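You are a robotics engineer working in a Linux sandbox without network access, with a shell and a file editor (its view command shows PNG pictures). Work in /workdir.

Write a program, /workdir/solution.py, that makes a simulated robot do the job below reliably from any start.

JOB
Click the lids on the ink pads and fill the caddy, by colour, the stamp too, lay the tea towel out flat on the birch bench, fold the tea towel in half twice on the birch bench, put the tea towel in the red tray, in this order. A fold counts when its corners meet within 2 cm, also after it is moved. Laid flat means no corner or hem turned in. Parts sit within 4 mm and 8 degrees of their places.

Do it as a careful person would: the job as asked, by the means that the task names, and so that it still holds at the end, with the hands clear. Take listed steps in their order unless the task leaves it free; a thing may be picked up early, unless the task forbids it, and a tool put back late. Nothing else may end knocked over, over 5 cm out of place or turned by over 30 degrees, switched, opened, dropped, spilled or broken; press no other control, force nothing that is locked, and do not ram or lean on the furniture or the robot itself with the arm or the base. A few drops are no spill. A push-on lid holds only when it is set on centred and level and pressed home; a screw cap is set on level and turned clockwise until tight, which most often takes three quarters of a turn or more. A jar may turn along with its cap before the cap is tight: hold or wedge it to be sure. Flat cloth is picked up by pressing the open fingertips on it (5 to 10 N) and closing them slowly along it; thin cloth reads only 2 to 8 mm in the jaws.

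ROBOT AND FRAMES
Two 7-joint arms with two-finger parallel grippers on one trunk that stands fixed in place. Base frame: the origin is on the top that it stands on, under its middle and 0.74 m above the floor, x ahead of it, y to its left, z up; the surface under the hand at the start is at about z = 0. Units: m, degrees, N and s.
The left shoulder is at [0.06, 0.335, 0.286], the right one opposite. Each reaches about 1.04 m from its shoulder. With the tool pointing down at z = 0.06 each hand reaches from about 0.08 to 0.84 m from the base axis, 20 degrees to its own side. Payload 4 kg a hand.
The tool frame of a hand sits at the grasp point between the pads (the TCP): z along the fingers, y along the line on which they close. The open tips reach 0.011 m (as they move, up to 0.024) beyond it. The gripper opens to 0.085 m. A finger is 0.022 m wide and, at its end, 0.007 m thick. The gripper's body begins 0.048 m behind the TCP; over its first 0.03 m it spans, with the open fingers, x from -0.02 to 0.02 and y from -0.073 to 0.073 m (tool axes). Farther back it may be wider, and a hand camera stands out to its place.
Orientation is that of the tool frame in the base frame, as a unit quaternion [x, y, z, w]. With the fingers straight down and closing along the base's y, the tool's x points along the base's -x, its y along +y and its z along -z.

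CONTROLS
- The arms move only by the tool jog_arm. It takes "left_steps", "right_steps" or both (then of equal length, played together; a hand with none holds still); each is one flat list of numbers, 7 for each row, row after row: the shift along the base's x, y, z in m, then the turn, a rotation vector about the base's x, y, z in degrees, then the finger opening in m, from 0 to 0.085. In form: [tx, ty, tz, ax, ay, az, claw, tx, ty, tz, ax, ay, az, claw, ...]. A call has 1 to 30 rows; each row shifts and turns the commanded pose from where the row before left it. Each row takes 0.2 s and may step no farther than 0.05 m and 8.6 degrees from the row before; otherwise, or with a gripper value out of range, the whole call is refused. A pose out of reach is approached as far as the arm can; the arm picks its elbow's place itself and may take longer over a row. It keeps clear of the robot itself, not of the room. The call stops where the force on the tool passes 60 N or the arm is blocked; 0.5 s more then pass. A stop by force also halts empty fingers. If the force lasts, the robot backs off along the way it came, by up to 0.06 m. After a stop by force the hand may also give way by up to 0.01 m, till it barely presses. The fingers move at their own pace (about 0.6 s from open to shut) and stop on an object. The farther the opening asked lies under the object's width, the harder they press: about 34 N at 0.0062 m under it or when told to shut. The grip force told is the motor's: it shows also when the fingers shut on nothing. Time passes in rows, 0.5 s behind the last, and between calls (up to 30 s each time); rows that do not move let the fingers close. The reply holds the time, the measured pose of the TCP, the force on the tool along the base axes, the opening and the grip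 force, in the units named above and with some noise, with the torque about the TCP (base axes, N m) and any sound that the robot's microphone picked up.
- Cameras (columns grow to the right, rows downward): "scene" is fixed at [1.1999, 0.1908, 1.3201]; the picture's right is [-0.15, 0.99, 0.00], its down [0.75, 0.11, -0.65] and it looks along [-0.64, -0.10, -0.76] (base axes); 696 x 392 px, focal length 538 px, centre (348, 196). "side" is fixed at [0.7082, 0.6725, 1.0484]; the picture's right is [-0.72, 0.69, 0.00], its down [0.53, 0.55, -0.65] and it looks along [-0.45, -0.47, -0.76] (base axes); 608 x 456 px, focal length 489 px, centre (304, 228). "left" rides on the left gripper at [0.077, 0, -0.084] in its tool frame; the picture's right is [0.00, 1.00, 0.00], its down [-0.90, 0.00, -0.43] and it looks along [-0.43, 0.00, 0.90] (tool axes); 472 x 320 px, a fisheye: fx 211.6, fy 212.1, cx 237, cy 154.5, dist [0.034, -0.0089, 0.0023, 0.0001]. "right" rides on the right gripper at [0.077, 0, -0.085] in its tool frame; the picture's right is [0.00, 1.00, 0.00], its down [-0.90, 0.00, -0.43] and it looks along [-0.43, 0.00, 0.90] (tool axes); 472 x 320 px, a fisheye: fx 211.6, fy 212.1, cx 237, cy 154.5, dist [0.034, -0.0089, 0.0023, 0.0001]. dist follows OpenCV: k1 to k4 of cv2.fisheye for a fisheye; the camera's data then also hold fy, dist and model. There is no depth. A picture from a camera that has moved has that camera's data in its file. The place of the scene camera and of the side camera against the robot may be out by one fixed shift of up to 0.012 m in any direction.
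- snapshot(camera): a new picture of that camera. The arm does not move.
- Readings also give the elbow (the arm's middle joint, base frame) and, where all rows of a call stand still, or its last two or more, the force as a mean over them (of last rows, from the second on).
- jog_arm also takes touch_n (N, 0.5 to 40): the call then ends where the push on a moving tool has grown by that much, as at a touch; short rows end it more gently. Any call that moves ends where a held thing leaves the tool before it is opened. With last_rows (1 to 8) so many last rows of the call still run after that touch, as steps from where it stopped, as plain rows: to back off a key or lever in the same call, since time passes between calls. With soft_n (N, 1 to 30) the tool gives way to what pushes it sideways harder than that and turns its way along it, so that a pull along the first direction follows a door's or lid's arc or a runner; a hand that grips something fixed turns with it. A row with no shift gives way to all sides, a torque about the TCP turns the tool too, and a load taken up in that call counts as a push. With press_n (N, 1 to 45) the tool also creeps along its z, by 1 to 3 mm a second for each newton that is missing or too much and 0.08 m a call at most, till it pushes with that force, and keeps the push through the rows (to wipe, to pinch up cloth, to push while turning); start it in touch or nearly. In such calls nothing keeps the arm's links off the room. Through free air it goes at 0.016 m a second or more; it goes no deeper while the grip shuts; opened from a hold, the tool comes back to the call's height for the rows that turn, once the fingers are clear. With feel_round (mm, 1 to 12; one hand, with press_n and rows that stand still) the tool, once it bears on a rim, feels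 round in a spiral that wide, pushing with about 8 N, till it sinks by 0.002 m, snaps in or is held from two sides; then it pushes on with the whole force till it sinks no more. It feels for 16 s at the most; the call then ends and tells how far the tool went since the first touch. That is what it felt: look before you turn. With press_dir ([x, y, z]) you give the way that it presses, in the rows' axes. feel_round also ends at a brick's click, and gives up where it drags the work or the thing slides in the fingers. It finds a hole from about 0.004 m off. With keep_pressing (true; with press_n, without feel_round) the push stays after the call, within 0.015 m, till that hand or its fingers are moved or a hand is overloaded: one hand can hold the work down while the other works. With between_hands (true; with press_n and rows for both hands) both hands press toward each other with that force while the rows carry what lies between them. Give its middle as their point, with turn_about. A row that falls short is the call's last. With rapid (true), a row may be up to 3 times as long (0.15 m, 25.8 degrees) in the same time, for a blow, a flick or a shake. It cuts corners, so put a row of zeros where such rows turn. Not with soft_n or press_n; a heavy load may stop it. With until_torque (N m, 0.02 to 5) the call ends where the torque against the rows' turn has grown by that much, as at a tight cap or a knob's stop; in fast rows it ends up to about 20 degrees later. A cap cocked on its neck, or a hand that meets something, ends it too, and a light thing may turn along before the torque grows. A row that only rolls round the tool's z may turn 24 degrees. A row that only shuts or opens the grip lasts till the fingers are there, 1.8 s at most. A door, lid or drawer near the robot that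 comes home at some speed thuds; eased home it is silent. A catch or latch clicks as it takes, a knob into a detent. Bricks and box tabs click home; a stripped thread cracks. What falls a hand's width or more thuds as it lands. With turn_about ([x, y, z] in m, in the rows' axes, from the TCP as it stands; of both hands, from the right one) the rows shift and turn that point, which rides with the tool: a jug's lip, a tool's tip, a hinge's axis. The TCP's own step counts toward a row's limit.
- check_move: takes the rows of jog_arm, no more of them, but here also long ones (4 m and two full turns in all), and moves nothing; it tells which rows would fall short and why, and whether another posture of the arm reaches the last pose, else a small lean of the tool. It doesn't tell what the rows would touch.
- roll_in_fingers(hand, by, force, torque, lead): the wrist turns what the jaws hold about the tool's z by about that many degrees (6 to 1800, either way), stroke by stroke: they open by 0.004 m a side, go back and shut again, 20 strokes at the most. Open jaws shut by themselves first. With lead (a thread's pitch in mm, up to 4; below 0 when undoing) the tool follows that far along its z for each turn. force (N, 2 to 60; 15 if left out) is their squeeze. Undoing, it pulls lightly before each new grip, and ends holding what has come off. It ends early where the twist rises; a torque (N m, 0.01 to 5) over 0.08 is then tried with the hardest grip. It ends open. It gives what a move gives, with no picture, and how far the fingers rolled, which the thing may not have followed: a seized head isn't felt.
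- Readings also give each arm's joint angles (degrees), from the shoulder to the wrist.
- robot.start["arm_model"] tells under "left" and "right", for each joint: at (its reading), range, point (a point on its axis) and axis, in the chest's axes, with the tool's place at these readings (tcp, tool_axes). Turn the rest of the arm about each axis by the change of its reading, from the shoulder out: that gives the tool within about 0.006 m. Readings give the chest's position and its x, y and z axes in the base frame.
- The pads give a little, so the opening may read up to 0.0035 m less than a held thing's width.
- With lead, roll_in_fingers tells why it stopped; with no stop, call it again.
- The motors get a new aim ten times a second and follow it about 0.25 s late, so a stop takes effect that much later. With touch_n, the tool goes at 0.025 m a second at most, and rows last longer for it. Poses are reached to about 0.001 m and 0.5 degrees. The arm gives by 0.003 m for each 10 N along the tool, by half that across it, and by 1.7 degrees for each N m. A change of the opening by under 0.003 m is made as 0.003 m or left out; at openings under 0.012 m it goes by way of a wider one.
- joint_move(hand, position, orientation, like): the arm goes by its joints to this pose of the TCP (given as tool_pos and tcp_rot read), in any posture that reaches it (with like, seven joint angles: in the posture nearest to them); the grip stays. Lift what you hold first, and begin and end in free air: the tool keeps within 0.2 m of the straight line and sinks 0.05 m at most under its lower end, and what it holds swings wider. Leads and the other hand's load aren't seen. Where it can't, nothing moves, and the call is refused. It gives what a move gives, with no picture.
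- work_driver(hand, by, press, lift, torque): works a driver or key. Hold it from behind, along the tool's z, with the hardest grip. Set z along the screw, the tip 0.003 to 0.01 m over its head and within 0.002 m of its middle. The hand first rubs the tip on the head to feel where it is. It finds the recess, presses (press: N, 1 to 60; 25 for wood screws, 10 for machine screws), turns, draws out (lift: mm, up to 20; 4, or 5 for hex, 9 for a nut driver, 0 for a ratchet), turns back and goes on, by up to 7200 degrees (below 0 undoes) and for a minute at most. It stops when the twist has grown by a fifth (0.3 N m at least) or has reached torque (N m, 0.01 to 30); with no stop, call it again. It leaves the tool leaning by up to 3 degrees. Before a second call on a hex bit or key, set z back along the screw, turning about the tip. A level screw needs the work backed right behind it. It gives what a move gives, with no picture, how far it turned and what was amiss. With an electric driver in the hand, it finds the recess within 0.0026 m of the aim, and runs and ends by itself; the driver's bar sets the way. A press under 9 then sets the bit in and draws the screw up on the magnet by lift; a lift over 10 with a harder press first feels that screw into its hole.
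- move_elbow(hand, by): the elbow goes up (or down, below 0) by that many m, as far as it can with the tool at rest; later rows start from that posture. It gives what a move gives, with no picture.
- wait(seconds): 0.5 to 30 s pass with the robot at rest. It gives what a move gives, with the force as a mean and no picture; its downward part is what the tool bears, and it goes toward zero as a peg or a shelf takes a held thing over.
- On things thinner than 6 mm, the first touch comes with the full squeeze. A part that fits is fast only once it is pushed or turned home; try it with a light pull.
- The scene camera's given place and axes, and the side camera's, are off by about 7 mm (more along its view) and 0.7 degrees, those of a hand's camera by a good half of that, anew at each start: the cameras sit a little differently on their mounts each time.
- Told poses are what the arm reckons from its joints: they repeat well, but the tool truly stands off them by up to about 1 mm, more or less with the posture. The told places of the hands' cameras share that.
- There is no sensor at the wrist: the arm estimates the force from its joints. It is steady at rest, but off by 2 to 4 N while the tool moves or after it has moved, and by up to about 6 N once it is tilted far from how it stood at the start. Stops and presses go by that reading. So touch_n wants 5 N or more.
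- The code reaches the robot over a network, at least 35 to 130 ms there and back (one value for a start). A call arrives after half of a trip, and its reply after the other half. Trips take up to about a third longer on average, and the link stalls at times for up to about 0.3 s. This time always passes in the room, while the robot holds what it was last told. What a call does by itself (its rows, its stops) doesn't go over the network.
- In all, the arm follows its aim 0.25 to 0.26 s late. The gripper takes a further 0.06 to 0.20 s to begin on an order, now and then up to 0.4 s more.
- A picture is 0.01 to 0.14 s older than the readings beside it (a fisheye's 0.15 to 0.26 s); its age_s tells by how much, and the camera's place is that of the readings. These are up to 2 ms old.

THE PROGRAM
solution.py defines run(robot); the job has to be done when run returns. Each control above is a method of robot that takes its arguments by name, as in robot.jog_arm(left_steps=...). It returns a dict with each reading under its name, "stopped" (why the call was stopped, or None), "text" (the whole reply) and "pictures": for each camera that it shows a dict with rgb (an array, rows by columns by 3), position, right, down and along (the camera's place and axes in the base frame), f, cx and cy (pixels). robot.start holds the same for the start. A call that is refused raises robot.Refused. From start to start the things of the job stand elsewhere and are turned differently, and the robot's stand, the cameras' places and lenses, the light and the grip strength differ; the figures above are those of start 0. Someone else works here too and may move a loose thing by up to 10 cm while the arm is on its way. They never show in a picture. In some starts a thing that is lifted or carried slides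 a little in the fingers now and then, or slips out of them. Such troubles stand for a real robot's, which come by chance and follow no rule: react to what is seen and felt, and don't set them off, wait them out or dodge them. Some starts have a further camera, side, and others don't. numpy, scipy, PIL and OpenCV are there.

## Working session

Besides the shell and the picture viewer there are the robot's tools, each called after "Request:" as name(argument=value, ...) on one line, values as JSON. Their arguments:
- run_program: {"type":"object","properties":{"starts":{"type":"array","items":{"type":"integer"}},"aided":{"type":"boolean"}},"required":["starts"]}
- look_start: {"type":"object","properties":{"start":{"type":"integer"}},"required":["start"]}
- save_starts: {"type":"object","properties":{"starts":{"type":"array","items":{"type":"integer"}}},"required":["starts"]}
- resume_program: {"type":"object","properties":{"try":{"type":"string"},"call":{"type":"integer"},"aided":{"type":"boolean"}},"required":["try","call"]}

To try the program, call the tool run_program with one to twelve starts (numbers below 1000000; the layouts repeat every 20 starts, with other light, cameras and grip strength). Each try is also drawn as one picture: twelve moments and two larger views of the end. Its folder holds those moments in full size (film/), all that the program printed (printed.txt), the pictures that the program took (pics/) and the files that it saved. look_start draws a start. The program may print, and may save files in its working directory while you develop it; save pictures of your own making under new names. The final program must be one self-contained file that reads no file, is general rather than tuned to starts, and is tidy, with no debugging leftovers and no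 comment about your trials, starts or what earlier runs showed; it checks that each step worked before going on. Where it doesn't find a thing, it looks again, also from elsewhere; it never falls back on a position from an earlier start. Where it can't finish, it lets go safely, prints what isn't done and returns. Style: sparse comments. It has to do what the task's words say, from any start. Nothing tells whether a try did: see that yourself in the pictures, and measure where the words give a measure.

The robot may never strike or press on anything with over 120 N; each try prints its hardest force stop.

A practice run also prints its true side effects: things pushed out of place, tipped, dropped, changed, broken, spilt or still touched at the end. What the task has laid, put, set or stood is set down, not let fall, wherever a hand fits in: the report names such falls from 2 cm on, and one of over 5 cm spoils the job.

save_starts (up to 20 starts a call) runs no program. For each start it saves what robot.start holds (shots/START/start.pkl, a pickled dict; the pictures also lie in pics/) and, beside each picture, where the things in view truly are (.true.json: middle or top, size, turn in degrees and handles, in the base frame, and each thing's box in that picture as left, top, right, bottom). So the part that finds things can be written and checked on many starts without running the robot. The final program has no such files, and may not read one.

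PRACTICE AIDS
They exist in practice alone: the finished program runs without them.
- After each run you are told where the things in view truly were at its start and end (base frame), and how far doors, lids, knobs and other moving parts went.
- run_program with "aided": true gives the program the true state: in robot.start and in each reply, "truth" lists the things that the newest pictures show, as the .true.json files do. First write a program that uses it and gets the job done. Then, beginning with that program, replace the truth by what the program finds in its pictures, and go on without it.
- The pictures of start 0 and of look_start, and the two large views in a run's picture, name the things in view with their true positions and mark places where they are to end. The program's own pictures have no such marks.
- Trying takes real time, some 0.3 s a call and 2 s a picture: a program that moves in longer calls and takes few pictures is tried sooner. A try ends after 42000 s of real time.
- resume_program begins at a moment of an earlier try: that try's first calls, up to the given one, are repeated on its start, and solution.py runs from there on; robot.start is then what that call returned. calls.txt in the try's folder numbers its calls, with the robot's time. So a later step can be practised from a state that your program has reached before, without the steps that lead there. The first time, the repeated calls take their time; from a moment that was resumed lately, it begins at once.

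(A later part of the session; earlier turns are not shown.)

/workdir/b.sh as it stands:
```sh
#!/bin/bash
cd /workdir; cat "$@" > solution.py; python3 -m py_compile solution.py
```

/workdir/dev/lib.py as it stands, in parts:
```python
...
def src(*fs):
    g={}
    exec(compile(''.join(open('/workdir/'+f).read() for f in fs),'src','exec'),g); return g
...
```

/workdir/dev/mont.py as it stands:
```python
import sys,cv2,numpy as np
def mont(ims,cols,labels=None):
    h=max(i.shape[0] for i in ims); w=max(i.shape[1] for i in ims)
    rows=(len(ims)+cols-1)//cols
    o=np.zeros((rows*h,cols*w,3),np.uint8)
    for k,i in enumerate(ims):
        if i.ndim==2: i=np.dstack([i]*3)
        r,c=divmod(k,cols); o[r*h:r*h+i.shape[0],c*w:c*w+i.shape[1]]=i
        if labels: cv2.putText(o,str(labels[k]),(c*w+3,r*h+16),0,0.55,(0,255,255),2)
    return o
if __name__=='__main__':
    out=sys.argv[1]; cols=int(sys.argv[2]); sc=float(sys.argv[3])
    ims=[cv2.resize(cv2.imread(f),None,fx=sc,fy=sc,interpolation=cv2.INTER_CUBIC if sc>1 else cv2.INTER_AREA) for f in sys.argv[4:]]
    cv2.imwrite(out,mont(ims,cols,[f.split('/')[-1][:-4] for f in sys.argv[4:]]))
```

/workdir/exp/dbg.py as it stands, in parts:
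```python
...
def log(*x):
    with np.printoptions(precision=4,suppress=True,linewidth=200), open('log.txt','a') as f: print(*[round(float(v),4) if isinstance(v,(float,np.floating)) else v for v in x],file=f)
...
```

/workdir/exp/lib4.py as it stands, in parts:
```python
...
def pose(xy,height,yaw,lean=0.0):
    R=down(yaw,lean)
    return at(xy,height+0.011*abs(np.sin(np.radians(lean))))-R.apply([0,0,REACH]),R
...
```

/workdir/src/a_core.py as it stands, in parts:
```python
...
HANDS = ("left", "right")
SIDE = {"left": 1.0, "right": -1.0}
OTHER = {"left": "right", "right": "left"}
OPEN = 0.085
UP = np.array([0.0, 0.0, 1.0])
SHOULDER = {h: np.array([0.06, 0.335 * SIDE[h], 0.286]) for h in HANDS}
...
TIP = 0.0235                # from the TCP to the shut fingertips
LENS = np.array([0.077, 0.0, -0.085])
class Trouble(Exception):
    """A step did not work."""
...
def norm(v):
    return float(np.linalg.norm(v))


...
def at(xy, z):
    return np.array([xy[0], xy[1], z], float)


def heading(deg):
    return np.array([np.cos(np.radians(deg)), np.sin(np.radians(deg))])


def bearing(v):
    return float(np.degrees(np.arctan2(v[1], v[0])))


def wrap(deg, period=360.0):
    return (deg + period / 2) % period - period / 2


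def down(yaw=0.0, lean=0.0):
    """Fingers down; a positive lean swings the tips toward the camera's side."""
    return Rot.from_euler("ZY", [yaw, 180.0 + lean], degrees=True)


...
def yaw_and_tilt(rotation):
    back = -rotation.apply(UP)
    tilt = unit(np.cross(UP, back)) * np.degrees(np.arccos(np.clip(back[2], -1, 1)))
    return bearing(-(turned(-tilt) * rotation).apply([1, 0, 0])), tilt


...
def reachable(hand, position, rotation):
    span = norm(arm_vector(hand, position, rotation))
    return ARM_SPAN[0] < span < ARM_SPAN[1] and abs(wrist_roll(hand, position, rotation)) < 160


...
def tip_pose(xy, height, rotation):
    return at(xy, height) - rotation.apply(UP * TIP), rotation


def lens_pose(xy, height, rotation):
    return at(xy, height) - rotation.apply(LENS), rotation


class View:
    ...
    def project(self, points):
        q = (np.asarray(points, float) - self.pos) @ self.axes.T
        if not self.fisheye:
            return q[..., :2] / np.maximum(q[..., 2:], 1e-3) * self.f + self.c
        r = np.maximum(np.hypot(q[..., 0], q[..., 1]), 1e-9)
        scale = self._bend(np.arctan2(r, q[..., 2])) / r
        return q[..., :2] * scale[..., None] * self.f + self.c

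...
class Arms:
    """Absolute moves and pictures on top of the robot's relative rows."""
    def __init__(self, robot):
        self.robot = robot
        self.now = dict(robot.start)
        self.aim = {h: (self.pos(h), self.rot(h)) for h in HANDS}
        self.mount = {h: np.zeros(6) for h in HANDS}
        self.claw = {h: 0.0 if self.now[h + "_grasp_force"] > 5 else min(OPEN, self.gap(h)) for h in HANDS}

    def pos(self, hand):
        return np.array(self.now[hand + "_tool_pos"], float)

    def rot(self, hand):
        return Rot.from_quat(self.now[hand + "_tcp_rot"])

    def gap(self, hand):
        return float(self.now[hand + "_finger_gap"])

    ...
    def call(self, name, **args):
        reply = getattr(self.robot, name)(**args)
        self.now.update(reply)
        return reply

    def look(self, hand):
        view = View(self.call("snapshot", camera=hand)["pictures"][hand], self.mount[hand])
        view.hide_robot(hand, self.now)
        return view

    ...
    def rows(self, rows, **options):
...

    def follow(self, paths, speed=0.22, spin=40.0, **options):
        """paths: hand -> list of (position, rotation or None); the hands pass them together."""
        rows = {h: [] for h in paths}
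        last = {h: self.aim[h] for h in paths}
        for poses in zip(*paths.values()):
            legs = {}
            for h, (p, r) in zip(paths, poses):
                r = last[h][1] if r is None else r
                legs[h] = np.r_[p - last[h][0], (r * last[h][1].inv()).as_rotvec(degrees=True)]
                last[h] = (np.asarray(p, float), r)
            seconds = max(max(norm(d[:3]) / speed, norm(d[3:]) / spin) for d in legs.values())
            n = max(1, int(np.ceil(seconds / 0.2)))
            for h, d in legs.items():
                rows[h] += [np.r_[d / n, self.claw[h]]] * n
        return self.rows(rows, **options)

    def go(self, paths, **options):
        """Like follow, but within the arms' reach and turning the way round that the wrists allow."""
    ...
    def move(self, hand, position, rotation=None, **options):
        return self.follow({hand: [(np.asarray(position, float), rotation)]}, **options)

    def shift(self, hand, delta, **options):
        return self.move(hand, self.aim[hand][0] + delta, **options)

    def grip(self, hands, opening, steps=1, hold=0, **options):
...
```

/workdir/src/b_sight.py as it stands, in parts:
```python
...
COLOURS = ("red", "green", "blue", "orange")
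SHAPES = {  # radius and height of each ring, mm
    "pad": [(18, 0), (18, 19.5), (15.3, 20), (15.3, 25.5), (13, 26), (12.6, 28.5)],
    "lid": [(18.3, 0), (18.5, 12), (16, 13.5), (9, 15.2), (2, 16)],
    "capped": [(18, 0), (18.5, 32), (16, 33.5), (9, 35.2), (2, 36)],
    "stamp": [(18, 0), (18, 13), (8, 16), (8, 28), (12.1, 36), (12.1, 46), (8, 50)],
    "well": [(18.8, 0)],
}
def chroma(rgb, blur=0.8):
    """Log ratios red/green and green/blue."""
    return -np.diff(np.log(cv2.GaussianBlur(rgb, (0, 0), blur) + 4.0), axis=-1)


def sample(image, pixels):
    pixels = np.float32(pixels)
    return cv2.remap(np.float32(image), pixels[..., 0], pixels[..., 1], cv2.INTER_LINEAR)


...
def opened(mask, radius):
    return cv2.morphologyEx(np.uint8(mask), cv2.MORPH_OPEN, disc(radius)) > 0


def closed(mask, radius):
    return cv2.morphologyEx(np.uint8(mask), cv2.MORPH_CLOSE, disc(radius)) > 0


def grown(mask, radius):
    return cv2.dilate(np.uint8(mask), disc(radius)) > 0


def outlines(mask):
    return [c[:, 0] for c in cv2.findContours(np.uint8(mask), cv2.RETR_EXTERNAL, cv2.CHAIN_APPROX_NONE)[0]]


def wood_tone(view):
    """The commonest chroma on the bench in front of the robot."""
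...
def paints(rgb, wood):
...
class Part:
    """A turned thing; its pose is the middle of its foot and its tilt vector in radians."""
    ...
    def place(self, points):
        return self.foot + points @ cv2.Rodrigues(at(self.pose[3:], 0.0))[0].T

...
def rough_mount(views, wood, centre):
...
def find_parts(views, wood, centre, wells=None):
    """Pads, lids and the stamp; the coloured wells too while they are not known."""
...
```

```bash
cd /workdir && sed -i 's/(15.3, 20), (15.3, 25.5), (13, 26), (12.6, 28.5)/(14.5, 20), (14.5, 25.5), (11.5, 28.5)/; s/"well": \[(18.8, 0)\]/"well": [(19.1, 0)]/; s/(18.5, 12), (16, 13.5)/(18.3, 12.5), (16, 13.8)/; s/"lid": \[(18.3, 0)/"lid": [(18.1, 0)/;s/(18.5, 32), (16, 33.5)/(18.3, 32.5), (16, 33.8)/' src/b_sight.py
cat > src/c_bench.py <<'E'


# ---------------------------------------------------------------- the bench

BOARD_TOP = 0.006
TRAY_RIM = 0.035


class Plan:
    """A top view at one height; rows run along x, columns along y."""

    def __init__(self, view, centre, half, z=0.0, step=0.002):
        self.origin, self.step = np.subtract(centre, half), step
        self.xy = self.origin + step * np.dstack(np.indices(np.int32(np.broadcast_to(half, 2) * 2 / step)))
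        pixels = view.project(np.dstack([self.xy, np.full(self.xy.shape[:2], z)]))
        self.rgb = sample(view.rgb, pixels)
        self.clear = sample(view.clear, pixels) > 0.99

    def largest(self, mask, least):
        """The outline of the largest patch, if it has that area."""
        line = max(outlines(mask), key=cv2.contourArea, default=None)
        if line is not None and cv2.contourArea(line) * self.step ** 2 > least:
            return self.origin + self.step * line[:, ::-1]
        return None


class Box:
    """The smallest rectangle round some points; its first axis is the one nearer to x."""

    def __init__(self, points):
        angle = wrap(cv2.minAreaRect(np.float32(points * 1000))[2], 90.0)
        self.axes = np.array([heading(angle), heading(angle + 90)])
        own = points @ self.axes.T
        self.half = np.ptp(own, axis=0) / 2
        self.centre = (own.min(0) + self.half) @ self.axes

    def margins(self, xy):
        return self.half - np.abs((xy - self.centre) @ self.axes.T)

    def depth(self, xy):
        """How far inside; negative outside."""
        return self.margins(xy).min(-1)

    def corners(self):
        return self.centre + np.array([[1, 1], [1, -1], [-1, -1], [-1, 1]]) * self.half @ self.axes


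class Bench:
    """Where the large things stand, and how the wood looks to each camera."""

    def __init__(self, arms):
        self.arms = arms
        self.board = self.tray = self.edge = None
        for x, y, z in ((0.33, 0.22, 0.42), (0.3, 0.38, 0.48), (0.38, 0.3, 0.34)):
            arms.go({h: [(np.array([x, SIDE[h] * y, z]), down(SIDE[h] * 10))] for h in HANDS})
            views = {h: arms.look(h) for h in HANDS}
            self.wood = {h: wood_tone(views[h]) for h in HANDS}
            for h in HANDS:
                self.see_board(h, views[h])
                self.see_tray(OTHER[h], views[OTHER[h]])
                self.see_edge(h, views[h])
            if self.board and self.tray and self.edge:
                break

    def see_board(self, hand, view):
        plan = Plan(view, (0.34, 0.0), (0.21, 0.65), BOARD_TOP)
        mask = opened(paints(plan.rgb, self.wood[hand])["board"] & plan.clear, 2)
        line = plan.largest(mask, 0.015)
        if line is not None:
            self.board = Box(line)

    def see_tray(self, hand, view):
        plan = Plan(view, (0.36, 0.0), (0.3, 0.7), TRAY_RIM)
        a, b = np.moveaxis(chroma(plan.rgb) - self.wood[hand], -1, 0)
        mask = opened((a > 0.1) & (a - b > 0.33) & (b < 0.1) & plan.clear, 3)
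        line = plan.largest(mask, 0.05)
        if line is not None:
            self.tray = Box(line)
        return line is not None

    def see_edge(self, hand, view):
        plan = Plan(view, (0.55, 0.0), (0.2, 0.2))
        a, b = np.moveaxis(chroma(plan.rgb) - self.wood[hand], -1, 0)
        wood = (np.abs(a) < 0.08) & (np.abs(b) < 0.09) & plan.clear
        share = wood.sum(1) / np.maximum(plan.clear.sum(1), 20)
        ends = np.flatnonzero((share[:-1] > 0.4) & (share[1:] <= 0.4))
        if len(ends):
            self.edge = plan.xy[ends[-1], 0, 0]

    def park(self, hand):
        self.arms.go({hand: [(np.array([0.36, SIDE[hand] * 0.56, 0.28]), down(SIDE[hand] * 90))]})
E
cat > src/d_ink.py <<'E'


# ---------------------------------------------------------------- lids, pads and stamp

CADDY_TOP = 0.02
WELL_DEPTH = 0.008
LID_SEAT = 0.02             # a lid's rim above the foot of its pad
CARRY_HEIGHT = 0.064        # of the lowest point, clear of the stamp
GRIPS = {"lid": (0.037, 0.0025), "pad": (0.036, 0.007), "capped": (0.037, 0.013), "stamp": (0.025, 0.025)}


class InkJob:
    def __init__(self, arms, bench):
        if bench.board is None:
            raise Trouble("the ink board is not in sight")
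        self.arms, self.bench = arms, bench
        self.hand = "left" if bench.board.centre[1] > 0 else "right"
        self.parts, self.wells, self.filled = [], [], set()
        self.surveys = 0
        self.held = None

    # Looking

    def pictures(self, hand, stations):
        """stations: the camera ahead of and inward of the board's middle, its height, yaw and lean."""
        views = []
        self.arms.claw[hand] = OPEN
        for ahead, inward, height, yaw, lean in stations:
            xy = self.bench.board.centre + [ahead, -SIDE[self.hand] * inward]
            self.arms.go({hand: [lens_pose(xy, height, down(SIDE[hand] * yaw, lean))]}, settle=1)
            views.append(self.arms.look(hand))
        return views

    def calibrate(self):
        """Find how each hand camera sits on its mount, from several views of the parts."""
        tours = {OTHER[self.hand]: [(-0.01, 0.1, 0.3, 0, 10), (0.04, 0.04, 0.23, 90, 30),
                                    (0.12, 0.09, 0.24, 180, 5), (0.06, 0.12, 0.19, 225, -10)],
                 self.hand: [(0.0, 0.1, 0.24, 90, -5), (0.13, 0.0, 0.25, 190, -5),
                             (0.09, -0.04, 0.21, 45, 20), (0.0, 0.0, 0.34, 20, 10)]}
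        for hand, stations in tours.items():
            self.bench.park(OTHER[hand])
            views, wood = self.pictures(hand, stations), self.bench.wood[hand]
            mount = rough_mount(views, wood, self.bench.board.centre)
            self.bench.see_board(hand, max(views, key=lambda v: v.pos[2]))
            level = [p for p in find_parts(views, wood, self.bench.board.centre) if self.bench.board.depth(p.xy) > 0.007]
            for part in level:
                part.pose[2:] = CADDY_TOP if part.kind == "well" else BOARD_TOP, 0, 0
            self.arms.mount[hand] = fit(views, level, 2, (3, 2), mount) if len(level) > 4 else mount
        self.wells = [p for p in level if p.kind == "well"]

    def find_wells(self):
        middle = np.mean([w.xy for w in self.wells] or [self.bench.board.centre], axis=0)
        ahead, inward = (middle - self.bench.board.centre) * [1, -SIDE[self.hand]]
        for height in (0.24, 0.28, 0.21):
            views = self.pictures(self.hand, [(ahead + 0.04, inward + s, height, 25, 25) for s in (-0.04, 0.04)])
            wells = [p for p in find_parts(views, self.bench.wood[self.hand], middle)
                     if p.kind == "well" and self.bench.board.depth(p.xy) > 0]
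            if sorted(w.colour for w in wells) != sorted(COLOURS):
                continue
            plan = Plan(views[0], np.mean([w.xy for w in wells], axis=0), 0.1, CADDY_TOP, 0.001)
            radius = np.hypot(*(np.indices((51, 51)) - 25))
            outer, inner = np.abs(radius - 21.5) < 1.5, np.abs(radius - 16.5) < 1.5
            rims = cv2.filter2D(np.log(plan.rgb.mean(-1) + 10), -1, outer / outer.sum() - inner / inner.sum())
            rims[grown(~plan.clear, 25)] = 0
            apart = np.min([np.linalg.norm(plan.xy - w.xy, axis=-1) for w in wells], axis=0)
            rims[(apart < 0.045) | (Box(np.array([w.xy for w in wells])).depth(plan.xy) < -0.02)] = 0
            wells.append(Part("well", "plain", at(plan.xy.reshape(-1, 2)[np.argmax(rims)], CADDY_TOP)))
            for well in wells:
                well.pose[2] = CADDY_TOP
            fit(views, wells, 2)
            if wells[-1].score > 0.4:
                self.wells = wells
                return
        raise Trouble("the caddy's five wells were not found")

    def survey(self):
        """Find all loose parts anew, each time from somewhere a little else."""
        self.surveys += 1
        dx, dy = 0.02 * heading(137.0 * self.surveys)
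        views = self.pictures(self.hand, [(x + dx, y + dy, z, yaw, lean) for x, y, z, yaw, lean in (
            (-0.05, -0.05, 0.25, 35, 12), (0.1, -0.07, 0.27, 40, 20), (0.03, 0.1, 0.27, 30, 10))])
        self.parts = [p for p in find_parts(views, self.bench.wood[self.hand], self.bench.board.centre, self.wells)
                      if p.score > 0.5]
        self.filled = set()
        for well in self.wells:
            part = Part("stamp" if well.colour == "plain" else "capped", well.colour, well.foot - UP * WELL_DEPTH)
            part.sunk = WELL_DEPTH
            fit(views, [part], 3, (4, 3, 2))
            if part.score > 0.35 and norm(part.foot - well.foot + UP * WELL_DEPTH) < 0.005:
                self.filled.add(well.colour)
        for part in self.parts:
            on_board = self.bench.board.depth(part.xy) > -0.021
            if not self.on_edge(part):
                part.pose[:] = *part.place(UP * part.height / 2)[:2], BOARD_TOP * on_board, 0, 0

    def on_edge(self, part):
        return -0.021 < self.bench.board.depth(part.xy) < 0.007

    def the(self, kind, colour):
        return next((p for p in self.parts if (p.kind, p.colour) == (kind, colour)), None)

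    def check(self, part, rotation):
        """Hover beside the part and take its place once more."""
        z = CARRY_HEIGHT + (TIP if self.held is None else -rotation.apply(self.held[1])[2])
        lens, sight = rotation.apply(LENS), rotation.apply([-0.25, 0.0, 1.0])
        aside = lens + sight * (part.foot[2] + part.height - z - lens[2]) / sight[2]
        self.arms.go({self.hand: [(at(part.xy - aside[:2], z), rotation)]}, settle=1)
        view, before = self.arms.look(self.hand), part.xy.copy()
        fit([view], [part], 2, (7, 4, 2))
        top = view.project(part.place(np.array([[[x, y, part.height] for x in (-0.01, 0, 0.01) for y in (-0.01, 0, 0.01)]])))
        tinted = part.colour == "plain" or sample(paints(view.rgb, self.bench.wood[self.hand])[part.colour], top).mean() > 0.1
        if part.score < 0.3 or norm(part.xy - before) > 0.007 or not tinted:
            raise Trouble(f"the {part.colour} {part.kind} is not where it was")
        return view

    # Handling

    def room(self, xy, yaw, width, skip):
        """Free space round the open fingers."""
        frame = np.array([heading(yaw), heading(yaw + 90)])
        others = [(p.xy, 0.02) for p in self.parts if p not in skip]
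        outside = all(norm(w.xy - xy) > 0.03 for w in self.wells)
        others += [(w.xy, 0.032 if outside else 0.02) for w in self.wells if norm(w.xy - xy) > 0.03]
        return min(norm(np.maximum(np.abs(frame @ (p - xy)) - [0.012, width / 2 + 0.018], 0)) - r for p, r in others)

    def best_turn(self, part, foot, lean, skip, along=None):
        """The handiest orientation with this lean for the part standing at foot, or None."""
        options = []
        for yaw in range(-180, 180, 10):
            rotation = down(yaw, lean)
            if reachable(self.hand, *tip_pose(foot, foot[2] + 0.01, rotation)):
                cost = abs(wrap(yaw - SIDE[self.hand] * 30)) / 90 - 400 * min(self.room(foot[:2], yaw, GRIPS[part.kind][0], skip), 0.01)
                options.append((cost + (0 if along is None else 3 * abs(heading(yaw) @ along)), yaw))
        return down(min(options)[1], lean) if options else None

    def turns(self, part, foot, skip=()):
        board = self.bench.board
        along = board.axes[np.argmax(board.margins(part.xy))] if self.on_edge(part) else None
        for lean in (0, 10, 20, 28):
            take = self.best_turn(part, part.foot, lean, [part], along)
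            give = self.best_turn(part, foot, lean, [part, *skip])
            if take is not None and give is not None:
                return take, give
        raise Trouble(f"the {part.colour} {part.kind} is out of reach")

    def pick(self, part, rotation):
        arms, hand = self.arms, self.hand
        width, height = GRIPS[part.kind]
        arms.claw[hand] = width + 0.016
        self.check(part, rotation)
        ground = BOARD_TOP if self.on_edge(part) else part.foot[2]
        foot = at(part.place(UP * (height + 0.005)), ground)
        position, _ = tip_pose(foot, ground + height - 0.001 + 0.011 * norm(rotation.apply(UP)[:2]), rotation)
        arms.follow({hand: [(at(position, arms.aim[hand][0][2]), rotation), (position + UP * 0.025, None)]})
        if arms.move(hand, position, rotation, touch_n=9, speed=0.025)["stopped"] or norm(arms.pos(hand) - position) > 0.003:
            raise Trouble(f"the fingers did not get round the {part.colour} {part.kind}")
        arms.grip(hand, width - 0.009, hold=1)
        if abs(arms.gap(hand) - width + 0.001) > 0.004:
            arms.grip(hand, width + 0.016)
            raise Trouble(f"the {part.colour} {part.kind} is not in the fingers")
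        offset = arms.rot(hand).inv().apply(foot - arms.pos(hand)) * [1, 0, 1]
        self.held = part, offset
        arms.shift(hand, UP * (CARRY_HEIGHT - ground), speed=0.15)
        self.still_held()

    def still_held(self):
        part = self.held[0]
        if self.arms.gap(self.hand) < GRIPS[part.kind][0] - 0.006:
            self.held = None
            raise Trouble(f"the {part.colour} {part.kind} slipped out of the fingers")

    def held_foot(self):
        return self.arms.pos(self.hand) + self.arms.rot(self.hand).apply(self.held[1])

    def check_hold(self, view):
        self.still_held()
        part = Part(self.held[0].kind, self.held[0].colour, self.held_foot())
        fit([view], [part], 2, (9, 5, 3))
        if norm(part.foot - self.held_foot()) > 0.003:
            raise Trouble(f"the {part.colour} {part.kind} slid in the fingers")

    def lower(self, foot, rotation, slow):
        """Bring the held part down on foot, the last stretch by touch; tells how far above it stopped."""
        arms, hand = self.arms, self.hand
        position = foot - rotation.apply(self.held[1])
        arms.go({hand: [(at(position, arms.aim[hand][0][2]), rotation)]})
        arms.move(hand, position + UP * slow, rotation, speed=0.1)
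        self.still_held()
        arms.move(hand, position - UP * 0.0015, rotation, touch_n=7, speed=0.01)
        return self.held_foot()[2] - foot[2]

    def press(self, force, rows=4, **options):
        still = [np.r_[np.zeros(6), self.arms.claw[self.hand]]] * rows
        return self.arms.rows({self.hand: still}, press_n=force, press_dir=[0, 0, -1], **options)

    def rise(self):
        position = self.arms.aim[self.hand][0]
        self.arms.move(self.hand, at(position, max(position[2], CARRY_HEIGHT + TIP)), speed=0.15)

    def let_go(self):
        arms, hand = self.arms, self.hand
        if arms.force(hand)[2] > 6:
            arms.shift(hand, UP * 0.0003 * (arms.force(hand)[2] - 3))
        arms.grip(hand, GRIPS[self.held[0].kind][0] + 0.012)
        self.held = None
        self.rise()

    def free_spot(self, part):
        board = self.bench.board
        spots = board.centre + np.dstack(np.meshgrid(*[np.arange(-0.3, 0.3, 0.005)] * 2)).reshape(-1, 2)
        depth = board.depth(spots)
        room = np.min([np.linalg.norm(spots - p.xy, axis=1) for p in self.parts if p is not part]
                      + [np.linalg.norm(spots - w.xy, axis=1) - 0.02 for w in self.wells], axis=0)
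        merit = np.minimum(room, 0.065) - 0.05 * np.linalg.norm(spots - part.xy, axis=1) - 0.01 * (depth < 0)
        merit -= (depth > -0.035) & (depth < 0.022) | (depth < -0.05) | (spots[:, 0] > board.corners()[:, 0].max())
        merit -= np.linalg.norm(spots - SHOULDER[self.hand][:2], axis=1) < 0.28
        best = np.argmax(merit)
        return at(spots[best], BOARD_TOP * (depth[best] > 0))

    def set_level(self, part):
        spot = self.free_spot(part)
        take, give = self.turns(part, spot)
        self.pick(part, take)
        self.lower(spot, give, 0.016)
        self.let_go()
        part.pose[:] = *spot, 0, 0

    def recover(self):
        if self.held is not None:
            part, spot = self.held[0], self.free_spot(self.held[0])
            lean = norm(yaw_and_tilt(self.arms.aim[self.hand][1])[1])
            try:
                self.arms.shift(self.hand, UP * max(0.0, CARRY_HEIGHT - self.held_foot()[2]))
                turn = self.best_turn(part, spot, lean, [part])
                self.lower(spot, self.arms.aim[self.hand][1] if turn is None else turn, 0.02)
                self.let_go()
            except Trouble:
                self.held = None
        self.rise()

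    def cap(self, lid, pad):
        arms, hand = self.arms, self.hand
        take, give = self.turns(lid, pad.foot + UP * LID_SEAT, [pad])
        self.pick(lid, take)
        self.check_hold(self.check(pad, give))
        seat, snaps = pad.foot + UP * LID_SEAT, arms.snaps
        if self.lower(seat, give, 0.012) > 0.005:
            self.press(12, feel_round=4)
        if self.held_foot()[2] - seat[2] > 0.005:
            raise Trouble(f"the {lid.colour} lid did not go over its pad")
        if arms.snaps == snaps:
            self.press(18)
        self.let_go()
        self.parts.remove(lid)
        for force in (30, 45):
            if arms.snaps == snaps:
                arms.claw[hand] = 0.008
                top = tip_pose(seat, seat[2] + lid.height + 0.004, give)
                arms.move(hand, top[0] + UP * 0.02, give)
                arms.move(hand, *top, speed=0.04)
                self.press(force, rows=8)
                self.rise()

    def stow(self, part, well):
        floor = well.foot - UP * WELL_DEPTH
        take, give = self.turns(part, floor)
        self.pick(part, take)
        self.check_hold(self.check(well, give))
        floor = well.foot - UP * WELL_DEPTH
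        if self.lower(floor, give, WELL_DEPTH + 0.005) > 0.003:
            self.press(9, feel_round=4)
        if self.held_foot()[2] - floor[2] > 0.003:
            raise Trouble(f"the {part.colour} {part.kind} did not go into its well")
        self.let_go()
        self.parts.remove(part)

    # The job

    def next_steps(self):
        tilted = [(self.set_level, p) for p in self.parts if self.on_edge(p)]
        pairs = [(self.the("lid", c), self.the("pad", c)) for c in COLOURS if c not in self.filled]
        lids = [(self.cap, lid, pad) for lid, pad in pairs if lid and pad]
        loose = [(self.the("stamp" if w.colour == "plain" else "capped", w.colour), w) for w in self.wells]
        return tilted or lids or [(self.stow, p, w) for p, w in loose if p and w.colour not in self.filled]

    def run(self):
        self.calibrate()
        self.find_wells()
        for _ in range(16):
            self.survey()
            if len(self.filled) == len(self.wells):
                return
            try:
                for step, *things in self.next_steps():
                    step(*things)
            except Trouble as trouble:
                print(f"Trying again: {trouble}.")
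                self.recover()
        raise Trouble("wells still empty: " + ", ".join(w.colour for w in self.wells if w.colour not in self.filled))
E
python3 - <<'E'
s=open('/workdir/src/a_core.py').read()
s=s.replace("        self.mount = {h","        self.snaps = 0\n        self.mount = {h")
s=s.replace("        self.now.update(reply)\n","        self.now.update(reply)\n        self.snaps += sum(\"heard\" in line and \"snap\" in line for line in reply[\"text\"].splitlines())\n")
s=s.replace("speed=0.22, spin=40.0, **options","speed=0.22, spin=40.0, settle=0, **options")
s=s.replace("        return self.rows(rows, **options)\n\n    def go","        return self.rows({h: r + [np.r_[np.zeros(6), self.claw[h]]] * settle for h, r in rows.items()}, **options)\n\n    def go")
open('/workdir/src/a_core.py','w').write(s)
E
cat > exp/dbg_ink.py <<'E'

_print=print
def print(*x): log('PRINT',*x); _print(*x)
def _near(a,xy,names=('round ink pad','ink pad lid','star stamp')):
    return [(t['name'][-3:],(np.round((np.array(t['centre'])[:2]-xy[:2])*1000,1)).tolist(),t['foot_top_z'],t['tilt']) for t in a.now.get('truth',[]) if t['name'] in names and norm(np.array(t['centre'])[:2]-xy[:2])<0.02]
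def _wrap(cls,name,after):
    f=getattr(cls,name)
    def g(self,*x,**k):
        r=None
        try: r=f(self,*x,**k); return r
        finally: after(self,r,*x)
    setattr(cls,name,g)
_fit=fit; _LAST=[]
def fit(views,parts,*x):
    r=_fit(views,parts,*x); _LAST.append(parts[0]); del _LAST[:-5]; return r
_wrap(InkJob,'calibrate',lambda s,r:log('mount',{h:np.round(m,4).tolist() for h,m in s.arms.mount.items()},'board',s.bench.board.centre,s.bench.board.half,'edge',s.bench.edge,'tray',s.bench.tray and (s.bench.tray.centre,s.bench.tray.half),s.bench.wood))
_wrap(InkJob,'find_wells',lambda s,r:log('wells',[(w.colour[0],np.round(w.xy*1000,1).tolist(),round(w.score,2)) for w in s.wells]))
_wrap(InkJob,'survey',lambda s,r:log('SURVEY',_C[0],s.arms.now['clock'],' '.join('%s.%s%s:%.2f'%(p.colour[0],p.kind,'*'*int(s.on_edge(p)),p.score) for p in s.parts),s.filled,' '.join('%.2f/%.0f'%(p.score,1000*norm(p.foot-w.foot+UP*WELL_DEPTH)) for p,w in zip(_LAST,s.wells))))
_wrap(InkJob,'check',lambda s,r,p,rot:log(' check',p.colour,p.kind,'%.2f'%p.score,_near(s.arms,p.xy)))
_wrap(InkJob,'check_hold',lambda s,r,v:s.held and log('  hold %.2f'%_LAST[-1].score,np.round((_LAST[-1].xy-s.held_foot()[:2])*1000,1),_near(s.arms,s.held_foot())[:1]))
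_wrap(InkJob,'lower',lambda s,r,f,*x:s.held and log('  lower',np.round((s.held_foot()-f)*1000,1),s.arms.force(s.hand),s.arms.gap(s.hand)))
_wrap(InkJob,'press',lambda s,r,f,*x:log('  press',f,s.held_foot() if s.held else s.arms.pos(s.hand),s.arms.force(s.hand)))
E
cat > exp/r_ink.py <<'E'
def run(robot):
    a=Arms(robot); b=Bench(a); InkJob(a,b).run(); b.park('right')
E
./b.sh src/a_core.py src/b_sight.py src/c_bench.py src/d_ink.py exp/dbg.py exp/dbg_ink.py exp/r_ink.py
```

```text
(no output)
```

Request:
run_program(starts=[2], aided=true)

```text
start 2: the program crashed; ended at 39 s after 21 calls; force stops 0; side effects: none; picture: runs/015_start2/film.png
truly, at the start (base frame, m): round ink pad middle [0.352, -0.387, 0.02], turned 90.0 degrees; round ink pad middle [0.399, -0.259, 0.02], turned 166.0 degrees; round ink pad middle [0.519, -0.329, 0.02], turned -109.0 degrees; round ink pad middle [0.352, -0.194, 0.018], turned -69.0 degrees; star stamp middle [0.418, -0.315, 0.031], turned 90.0 degrees; ink pad lid middle [0.484, -0.243, 0.014], turned -90.0 degrees; ink pad lid middle [0.418, -0.387, 0.014], turned -90.0 degrees; ink pad lid middle [0.352, -0.315, 0.014], turned -90.0 degrees; ink pad lid middle [0.501, -0.42, 0.014], turned -147.0 degrees; tea towel middle [0.257, -0.016, 0.017], its own corners [[0.37, 0.035, 0.001], [0.279, -0.015, 0.001], [0.189, 0.037, 0.001], [0.214, -0.103, 0.001]], 22% lying open; birch bench top [0.165, 0.03, 0.0], turned 90.0 degrees; towel tray top [0.371, 0.36, 0.004], turned 100.0 degrees; red tray middle [0.371, 0.36, 0.018], turned 100.0 degrees; ink board middle [0.36, -0.315, 0.003], turned 90.0 degrees; ink caddy middle [0.258, -0.315, 0.013], turned 90.0 degrees
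truly, at the end (base frame, m): round ink pad middle [0.352, -0.387, 0.02], turned 90.0 degrees; round ink pad middle [0.399, -0.259, 0.02], turned 166.0 degrees; round ink pad middle [0.519, -0.329, 0.02], turned -109.0 degrees; round ink pad middle [0.352, -0.194, 0.018], turned -69.0 degrees; star stamp middle [0.418, -0.315, 0.031], turned 90.0 degrees; ink pad lid middle [0.484, -0.243, 0.014], turned -90.0 degrees; ink pad lid middle [0.418, -0.387, 0.014], turned -90.0 degrees; ink pad lid middle [0.352, -0.315, 0.014], turned -90.0 degrees; ink pad lid middle [0.501, -0.42, 0.014], turned -147.0 degrees; tea towel middle [0.257, -0.016, 0.017], its own corners [[0.37, 0.035, 0.001], [0.279, -0.015, 0.001], [0.189, 0.037, 0.001], [0.214, -0.103, 0.001]], 22% lying open; birch bench top [0.165, 0.03, 0.0], turned 90.0 degrees; towel tray top [0.371, 0.36, 0.004], turned 100.0 degrees; ink board middle [0.36, -0.315, 0.003], turned 90.0 degrees; ink caddy middle [0.258, -0.315, 0.013], turned 90.0 degrees; red tray middle [0.371, 0.36, 0.018], turned 100.0 degrees; yellow t-shirt middle [0.209, -0.57, 0.032], its own corners (two of the hem, then the upper outer ends) [[0.205, -0.491, 0.001], [0.213, -0.563, 0.001], [0.111, -0.619, 0.001], [0.286, -0.515, 0.001]], the middle of its top edge [0.187, -0.654, 0.005], 20% lying open
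Traceback (most recent call last):
  File "solution.py", line 954, in run
    a=Arms(robot); b=Bench(a); InkJob(a,b).run(); b.park('right')
                               ~~~~~~~~~~~~~~~^^
  File "solution.py", line 891, in run
    self.calibrate()
    ~~~~~~~~~~~~~~^^
  File "solution.py", line 941, in g
    finally: after(self,r,*x)
             ~~~~~^^^^^^^^^^^
  File "solution.py", line 946, in <lambda>
    _wrap(InkJob,'calibrate',lambda s,r:log('mount',{h:np.round(m,4).tolist() for h,m in s.arms.mount.items()},'board',s.bench.board.centre,s.bench.board.half,'edge',s.bench.edge,'tray',s.bench.tray and (s.bench.tray.centre,s.bench.tray.half),s.bench.wood))
                                        ~~~^^^^^^^^^^^^^^^^^^^^^^^^^^^^^^^^^^^^^^^^^^^^^^^^^^^^^^^^^^^^^^^^^^^^^^^^^^^^^^^^^^^^^^^^^^^^^^^^^^^^^^^^^^^^^^^^^^^^^^^^^^^^^^^^^^^^^^^^^^^^^^^^^^^^^^^^^^^^^^^^^^^^^^^^^^^^^^^^^^^^^^^^^^^^^^^^^^^^^^^^^^^^^^^^^^^^^
  File "solution.py", line 908, in log
    with np.printoptions(precision=4,suppress=True,linewidth=200), open('log.txt','a') as f: print(*[round(float(v),4) if isinstance(v,(float,np.floating)) else v for v in x],file=f)
                                                                                             ~~~~~^^^^^^^^^^^^^^^^^^^^^^^^^^^^^^^^^^^^^^^^^^^^^^^^^^^^^^^^^^^^^^^^^^^^^^^^^^^^^^^^^^^^
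TypeError: print() got an unexpected keyword argument 'file'
```

```bash
cd /workdir && cut -c1-330 runs/015_start2/log.txt | head -90
```

```text
(no output)
```

```bash
cd /workdir && sed -i "s/^def print(\*x): log('PRINT',\*x); _print(\*x)/def print(*x,**k): _print(*x,**k) if k else log('PRINT',*x)/" exp/dbg_ink.py && ./b.sh src/a_core.py src/b_sight.py src/c_bench.py src/d_ink.py exp/dbg.py exp/dbg_ink.py exp/r_ink.py
```

```text
(no output)
```

Request:
run_program(starts=[2], aided=true)

```text
start 2: the program crashed; ended at 49 s after 33 calls; force stops 0; side effects: none; picture: runs/016_start2/film.png
truly, at the start (base frame, m): round ink pad middle [0.352, -0.387, 0.02], turned 90.0 degrees; round ink pad middle [0.399, -0.259, 0.02], turned 166.0 degrees; round ink pad middle [0.519, -0.329, 0.02], turned -109.0 degrees; round ink pad middle [0.352, -0.194, 0.018], turned -69.0 degrees; star stamp middle [0.418, -0.315, 0.031], turned 90.0 degrees; ink pad lid middle [0.484, -0.243, 0.014], turned -90.0 degrees; ink pad lid middle [0.418, -0.387, 0.014], turned -90.0 degrees; ink pad lid middle [0.352, -0.315, 0.014], turned -90.0 degrees; ink pad lid middle [0.501, -0.42, 0.014], turned -147.0 degrees; tea towel middle [0.257, -0.016, 0.017], its own corners [[0.37, 0.035, 0.001], [0.279, -0.015, 0.001], [0.189, 0.037, 0.001], [0.214, -0.103, 0.001]], 22% lying open; birch bench top [0.165, 0.03, 0.0], turned 90.0 degrees; towel tray top [0.371, 0.36, 0.004], turned 100.0 degrees; red tray middle [0.371, 0.36, 0.018], turned 100.0 degrees; ink board middle [0.36, -0.315, 0.003], turned 90.0 degrees; ink caddy middle [0.258, -0.315, 0.013], turned 90.0 degrees
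truly, at the end (base frame, m): round ink pad middle [0.352, -0.387, 0.02], turned 90.0 degrees; round ink pad middle [0.399, -0.259, 0.02], turned 166.0 degrees; round ink pad middle [0.519, -0.329, 0.02], turned -109.0 degrees; round ink pad middle [0.352, -0.194, 0.018], turned -69.0 degrees; star stamp middle [0.418, -0.315, 0.031], turned 90.0 degrees; ink pad lid middle [0.484, -0.243, 0.014], turned -90.0 degrees; ink pad lid middle [0.418, -0.387, 0.014], turned -90.0 degrees; ink pad lid middle [0.352, -0.315, 0.014], turned -90.0 degrees; ink pad lid middle [0.501, -0.42, 0.014], turned -147.0 degrees; tea towel middle [0.257, -0.016, 0.017], its own corners [[0.37, 0.035, 0.001], [0.279, -0.015, 0.001], [0.189, 0.037, 0.001], [0.214, -0.103, 0.001]], 22% lying open; birch bench top [0.165, 0.03, 0.0], turned 90.0 degrees; towel tray top [0.371, 0.36, 0.004], turned 100.0 degrees; ink board middle [0.36, -0.315, 0.003], turned 90.0 degrees; ink caddy middle [0.258, -0.315, 0.013], turned 90.0 degrees; red tray middle [0.371, 0.36, 0.018], turned 100.0 degrees; yellow t-shirt middle [0.209, -0.57, 0.032], its own corners (two of the hem, then the upper outer ends) [[0.205, -0.491, 0.001], [0.213, -0.563, 0.001], [0.111, -0.619, 0.001], [0.286, -0.515, 0.001]], the middle of its top edge [0.187, -0.654, 0.005], 20% lying open
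Traceback (most recent call last):
  File "solution.py", line 954, in run
    a=Arms(robot); b=Bench(a); InkJob(a,b).run(); b.park('right')
                               ~~~~~~~~~~~~~~~^^
  File "solution.py", line 892, in run
    self.find_wells()
    ~~~~~~~~~~~~~~~^^
  File "solution.py", line 940, in g
    try: r=f(self,*x,**k); return r
           ~^^^^^^^^^^^^^
  File "solution.py", line 678, in find_wells
    raise Trouble("the caddy's five wells were not found")
<run_path>.Trouble: the caddy's five wells were not found
```

```bash
cd /workdir && cut -c1-330 runs/016_start2/log.txt | head -90
```

```text
mount {'left': [-0.0027, -0.0024, -0.0068, 0.0016, -0.0023, -0.003], 'right': [-0.0006, 0.0013, 0.0061, 0.0018, 0.0041, -0.0013]} board [ 0.417 -0.315] [0.105 0.107] edge 0.562 tray (array([0.3702, 0.3597]), array([0.1384, 0.1132])) {'left': array([0.116 , 0.2821], dtype=float32), 'right': array([0.1465, 0.3062], dtype=float32)}
wells []
```

```bash
cd /workdir && python3 - <<'E'
s=open('src/d_ink.py').read()
s=s.replace("""[(-0.01, 0.1, 0.3, 0, 10), (0.04, 0.04, 0.23, 90, 30),
                                    (0.12, 0.09, 0.24, 180, 5), (0.06, 0.12, 0.19, 225, -10)]""","""[(-0.065, 0.1, 0.3, 0, 10), (-0.015, 0.04, 0.23, 90, 30),
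                                    (0.065, 0.09, 0.24, 180, 5), (0.005, 0.12, 0.19, 225, -10)]""")
s=s.replace("""[(0.0, 0.1, 0.24, 90, -5), (0.13, 0.0, 0.25, 190, -5),
                             (0.09, -0.04, 0.21, 45, 20), (0.0, 0.0, 0.34, 20, 10)]""","""[(-0.055, 0.1, 0.24, 90, -5), (0.075, 0.0, 0.25, 190, -5),
                             (0.035, -0.04, 0.21, 45, 20), (-0.055, 0.0, 0.34, 20, 10)]""")
s=s.replace("(-0.05, -0.05, 0.25, 35, 12), (0.1, -0.07, 0.27, 40, 20), (0.03, 0.1, 0.27, 30, 10)","(-0.105, -0.05, 0.25, 35, 12), (0.045, -0.07, 0.27, 40, 20), (-0.025, 0.1, 0.27, 30, 10)")
s=s.replace("""        self.wells = [p for p in level if p.kind == "well"]
""","""        self.wells = self.wells_among(found)

    def wells_among(self, parts):
        wells = [p for p in parts if p.kind == "well" and self.bench.board.margins(p.xy).max() > 0
                 and self.bench.board.depth(p.xy) > -0.13 and abs(p.foot[2] - CADDY_TOP) < 0.012]
        return list({w.colour: w for w in reversed(wells)}.values())
""")
s=s.replace("""            level = [p for p in find_parts(views, wood, self.bench.board.centre) if self.bench.board.depth(p.xy) > 0.007]
""","""            found = find_parts(views, wood, self.bench.board.centre)
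            level = [p for p in found if p.kind != "well" and self.bench.board.depth(p.xy) > 0.007]
            level += self.wells_among(found)
""")
s=s.replace("""            wells = [p for p in find_parts(views, self.bench.wood[self.hand], middle)
                     if p.kind == "well" and self.bench.board.depth(p.xy) > 0]
            if sorted(w.colour for w in wells) != sorted(COLOURS):
""","""            wells = self.wells_among(find_parts(views, self.bench.wood[self.hand], middle))
            if len(wells) < len(COLOURS):
""")
open('src/d_ink.py','w').write(s)
s=open('src/c_bench.py').read()
s=s.replace('["board"] & plan.clear, 2)','["board"] & plan.clear, 1)\n        mask = opened(ndimage.binary_fill_holes(mask) & closed(mask, 11), 5)')
open('src/c_bench.py','w').write(s)
E
cat > tmp/t.py <<'E'
import sys,time; sys.path.insert(0,'dev')
from lib import *
G=src('src/a_core.py','src/b_sight.py','src/c_bench.py'); globals().update(G)
for r in ('014_start0','014_start11','014_start13','014_start18','016_start2'):
  V=views(G,r); b=Bench.__new__(Bench); b.wood={v.hand:wood_tone(v) for v in V[:2]}
  for v in V[:3]:
    b.board=b.tray=None; b.see_board(v.hand,v); b.see_tray(v.hand,v); b.see_edge(v.hand,v); print(r,v.name,b.board and (b.board.centre,b.board.half,round(bearing(b.board.axes[0]),1)),b.tray and (b.tray.centre,b.tray.half,round(bearing(b.tray.axes[0]),1)),round(b.edge,3))
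print([(p.kind,p.colour,p.foot,round(p.score,2)) for p in find_parts(V[10:12],b.wood['right'],np.array([0.3,-0.3]))])
E
python3 tmp/t.py | sed 's/array//g'
```

```text
014_start0 v0002l (([ 0.4142, -0.3133]), ([0.0953, 0.1003]), 1.7) (([0.2997, 0.3543]), ([0.1383, 0.1134]), -9.0) 0.558
014_start0 v0003r (([ 0.414, -0.324]), ([0.1, 0.1]), 0.0) (([0.2958, 0.347 ]), ([0.1408, 0.129 ]), -9.3) 0.56
014_start0 v0006r (([ 0.414, -0.316]), ([0.104, 0.106]), 0.0) None 0.562
014_start11 v0002l (([ 0.4192, -0.3153]), ([0.1017, 0.1063]), 0.9) (([0.3476, 0.3757]), ([0.1393, 0.1159]), -5.7) 0.556
014_start11 v0003r (([ 0.42 , -0.322]), ([0.1  , 0.106]), 0.0) (([0.3525, 0.3574]), ([0.1406, 0.1313]), -6.3) 0.562
014_start11 v0006r (([ 0.418, -0.322]), ([0.104, 0.106]), 0.0) None 0.562
014_start13 v0002l (([ 0.425, -0.311]), ([0.101, 0.103]), 0.0) (([0.3838, 0.355 ]), ([0.1398, 0.1136]), 6.3) 0.568
014_start13 v0003r (([ 0.422, -0.317]), ([0.102, 0.107]), 0.0) (([0.3846, 0.3359]), ([0.1412, 0.1269]), 5.9) 0.566
014_start13 v0006r (([ 0.419, -0.318]), ([0.105, 0.106]), 0.0) None 0.564
014_start18 v0002l (([ 0.422, -0.308]), ([0.098, 0.102]), 0.0) (([0.3438, 0.3743]), ([0.1402, 0.1157]), 3.9) 0.564
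014_start18 v0003r (([ 0.414, -0.321]), ([0.1  , 0.105]), 0.0) (([0.3436, 0.3467]), ([0.1389, 0.1274]), 3.6) 0.562
014_start18 v0006r (([ 0.413, -0.319]), ([0.103, 0.107]), 0.0) None 0.562
016_start2 v0002l (([ 0.419, -0.302]), ([0.097, 0.1  ]), 0.0) (([0.3702, 0.3597]), ([0.1384, 0.1132]), 9.3) 0.56
016_start2 v0003r (([ 0.417, -0.314]), ([0.101, 0.106]), 0.0) (([0.3668, 0.3514]), ([0.1428, 0.1293]), 10.0) 0.562
016_start2 v0006l (([ 0.42 , -0.312]), ([0.102, 0.104]), 0.0) None 0.564
[('lid', 'orange', ([ 0.4998, -0.4188,  0.0084]), 0.96), ('lid', 'blue', ([ 0.4171, -0.3865,  0.0068]), 0.96), ('stamp', 'plain', ([ 0.4172, -0.3148,  0.0054]), 0.93), ('well', 'red', ([ 0.284 , -0.3477,  0.0172]), 0.92), ('lid', 'green', ([ 0.3508, -0.3148,  0.0035]), 0.92), ('pad', 'red', ([ 0.3508, -0.3866,  0.0052]), 0.91), ('pad', 'blue', ([ 0.3975, -0.2586,  0.0034]), 0.9), ('pad', 'orange', ([ 0.3491, -0.1959, -0.0019]), 0.85), ('lid', 'red', ([ 0.4833, -0.2435,  0.0064]), 0.85), ('well', 'blue', ([ 0.2851, -0.2814,  0.0179]), 0.84), ('pad', 'green', ([ 0.5197, -0.3287,  0.0038]), 0.82)]
```

```bash
cd /workdir && sed -i 's/line = plan.largest(mask, 0.015)/line = plan.largest(grown(mask, 1), 0.015)/; s/self.edge = plan.xy\[ends\[-1\], 0, 0\]/self.edge = plan.xy[ends[-1] - 3, 0, 0]/' src/c_bench.py && ./b.sh src/a_core.py src/b_sight.py src/c_bench.py src/d_ink.py exp/dbg.py exp/dbg_ink.py exp/r_ink.py
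```

```text
(no output)
```

Request:
run_program(starts=[2], aided=true)

```text
start 2: the program crashed; ended at 360 s after 285 calls; force stops 0; side effects: none; picture: runs/017_start2/film.png
truly, at the start (base frame, m): round ink pad middle [0.352, -0.387, 0.02], turned 90.0 degrees; round ink pad middle [0.399, -0.259, 0.02], turned 166.0 degrees; round ink pad middle [0.519, -0.329, 0.02], turned -109.0 degrees; round ink pad middle [0.352, -0.194, 0.018], turned -69.0 degrees; star stamp middle [0.418, -0.315, 0.031], turned 90.0 degrees; ink pad lid middle [0.484, -0.243, 0.014], turned -90.0 degrees; ink pad lid middle [0.418, -0.387, 0.014], turned -90.0 degrees; ink pad lid middle [0.352, -0.315, 0.014], turned -90.0 degrees; ink pad lid middle [0.501, -0.42, 0.014], turned -147.0 degrees; tea towel middle [0.257, -0.016, 0.017], its own corners [[0.37, 0.035, 0.001], [0.279, -0.015, 0.001], [0.189, 0.037, 0.001], [0.214, -0.103, 0.001]], 22% lying open; birch bench top [0.165, 0.03, 0.0], turned 90.0 degrees; towel tray top [0.371, 0.36, 0.004], turned 100.0 degrees; red tray middle [0.371, 0.36, 0.018], turned 100.0 degrees; ink board middle [0.36, -0.315, 0.003], turned 90.0 degrees; ink caddy middle [0.258, -0.315, 0.013], turned 90.0 degrees
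truly, at the end (base frame, m): round ink pad middle [0.286, -0.348, 0.026], turned 100.0 degrees; round ink pad middle [0.286, -0.283, 0.026], turned -164.0 degrees; round ink pad middle [0.231, -0.381, 0.026], turned -69.0 degrees; round ink pad middle [0.231, -0.249, 0.026], turned 14.0 degrees; star stamp middle [0.231, -0.316, 0.037], turned 92.0 degrees; ink pad lid middle [0.286, -0.348, 0.04], turned -51.0 degrees; ink pad lid middle [0.286, -0.283, 0.04], turned -60.0 degrees; ink pad lid middle [0.231, -0.381, 0.04], turned -40.0 degrees; ink pad lid middle [0.231, -0.249, 0.04], turned -57.0 degrees; tea towel middle [0.257, -0.016, 0.017], its own corners [[0.37, 0.035, 0.001], [0.279, -0.015, 0.001], [0.189, 0.037, 0.001], [0.214, -0.103, 0.001]], 22% lying open; birch bench top [0.165, 0.03, 0.0], turned 90.0 degrees; towel tray top [0.371, 0.36, 0.004], turned 100.0 degrees; ink board middle [0.36, -0.315, 0.003], turned 90.0 degrees; ink caddy middle [0.258, -0.315, 0.013], turned 90.0 degrees; red tray middle [0.371, 0.36, 0.018], turned 100.0 degrees; yellow t-shirt middle [0.209, -0.57, 0.032], its own corners (two of the hem, then the upper outer ends) [[0.205, -0.491, 0.001], [0.213, -0.563, 0.001], [0.111, -0.619, 0.001], [0.286, -0.515, 0.001]], the middle of its top edge [0.187, -0.654, 0.005], 20% lying open
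Traceback (most recent call last):
  File "solution.py", line 961, in run
    a=Arms(robot); b=Bench(a); InkJob(a,b).run(); b.park('right')
                               ~~~~~~~~~~~~~~~^^
  File "solution.py", line 910, in run
    raise Trouble("wells still empty: " + ", ".join(w.colour for w in self.wells if w.colour not in self.filled))
<run_path>.Trouble: wells still empty: orange
```

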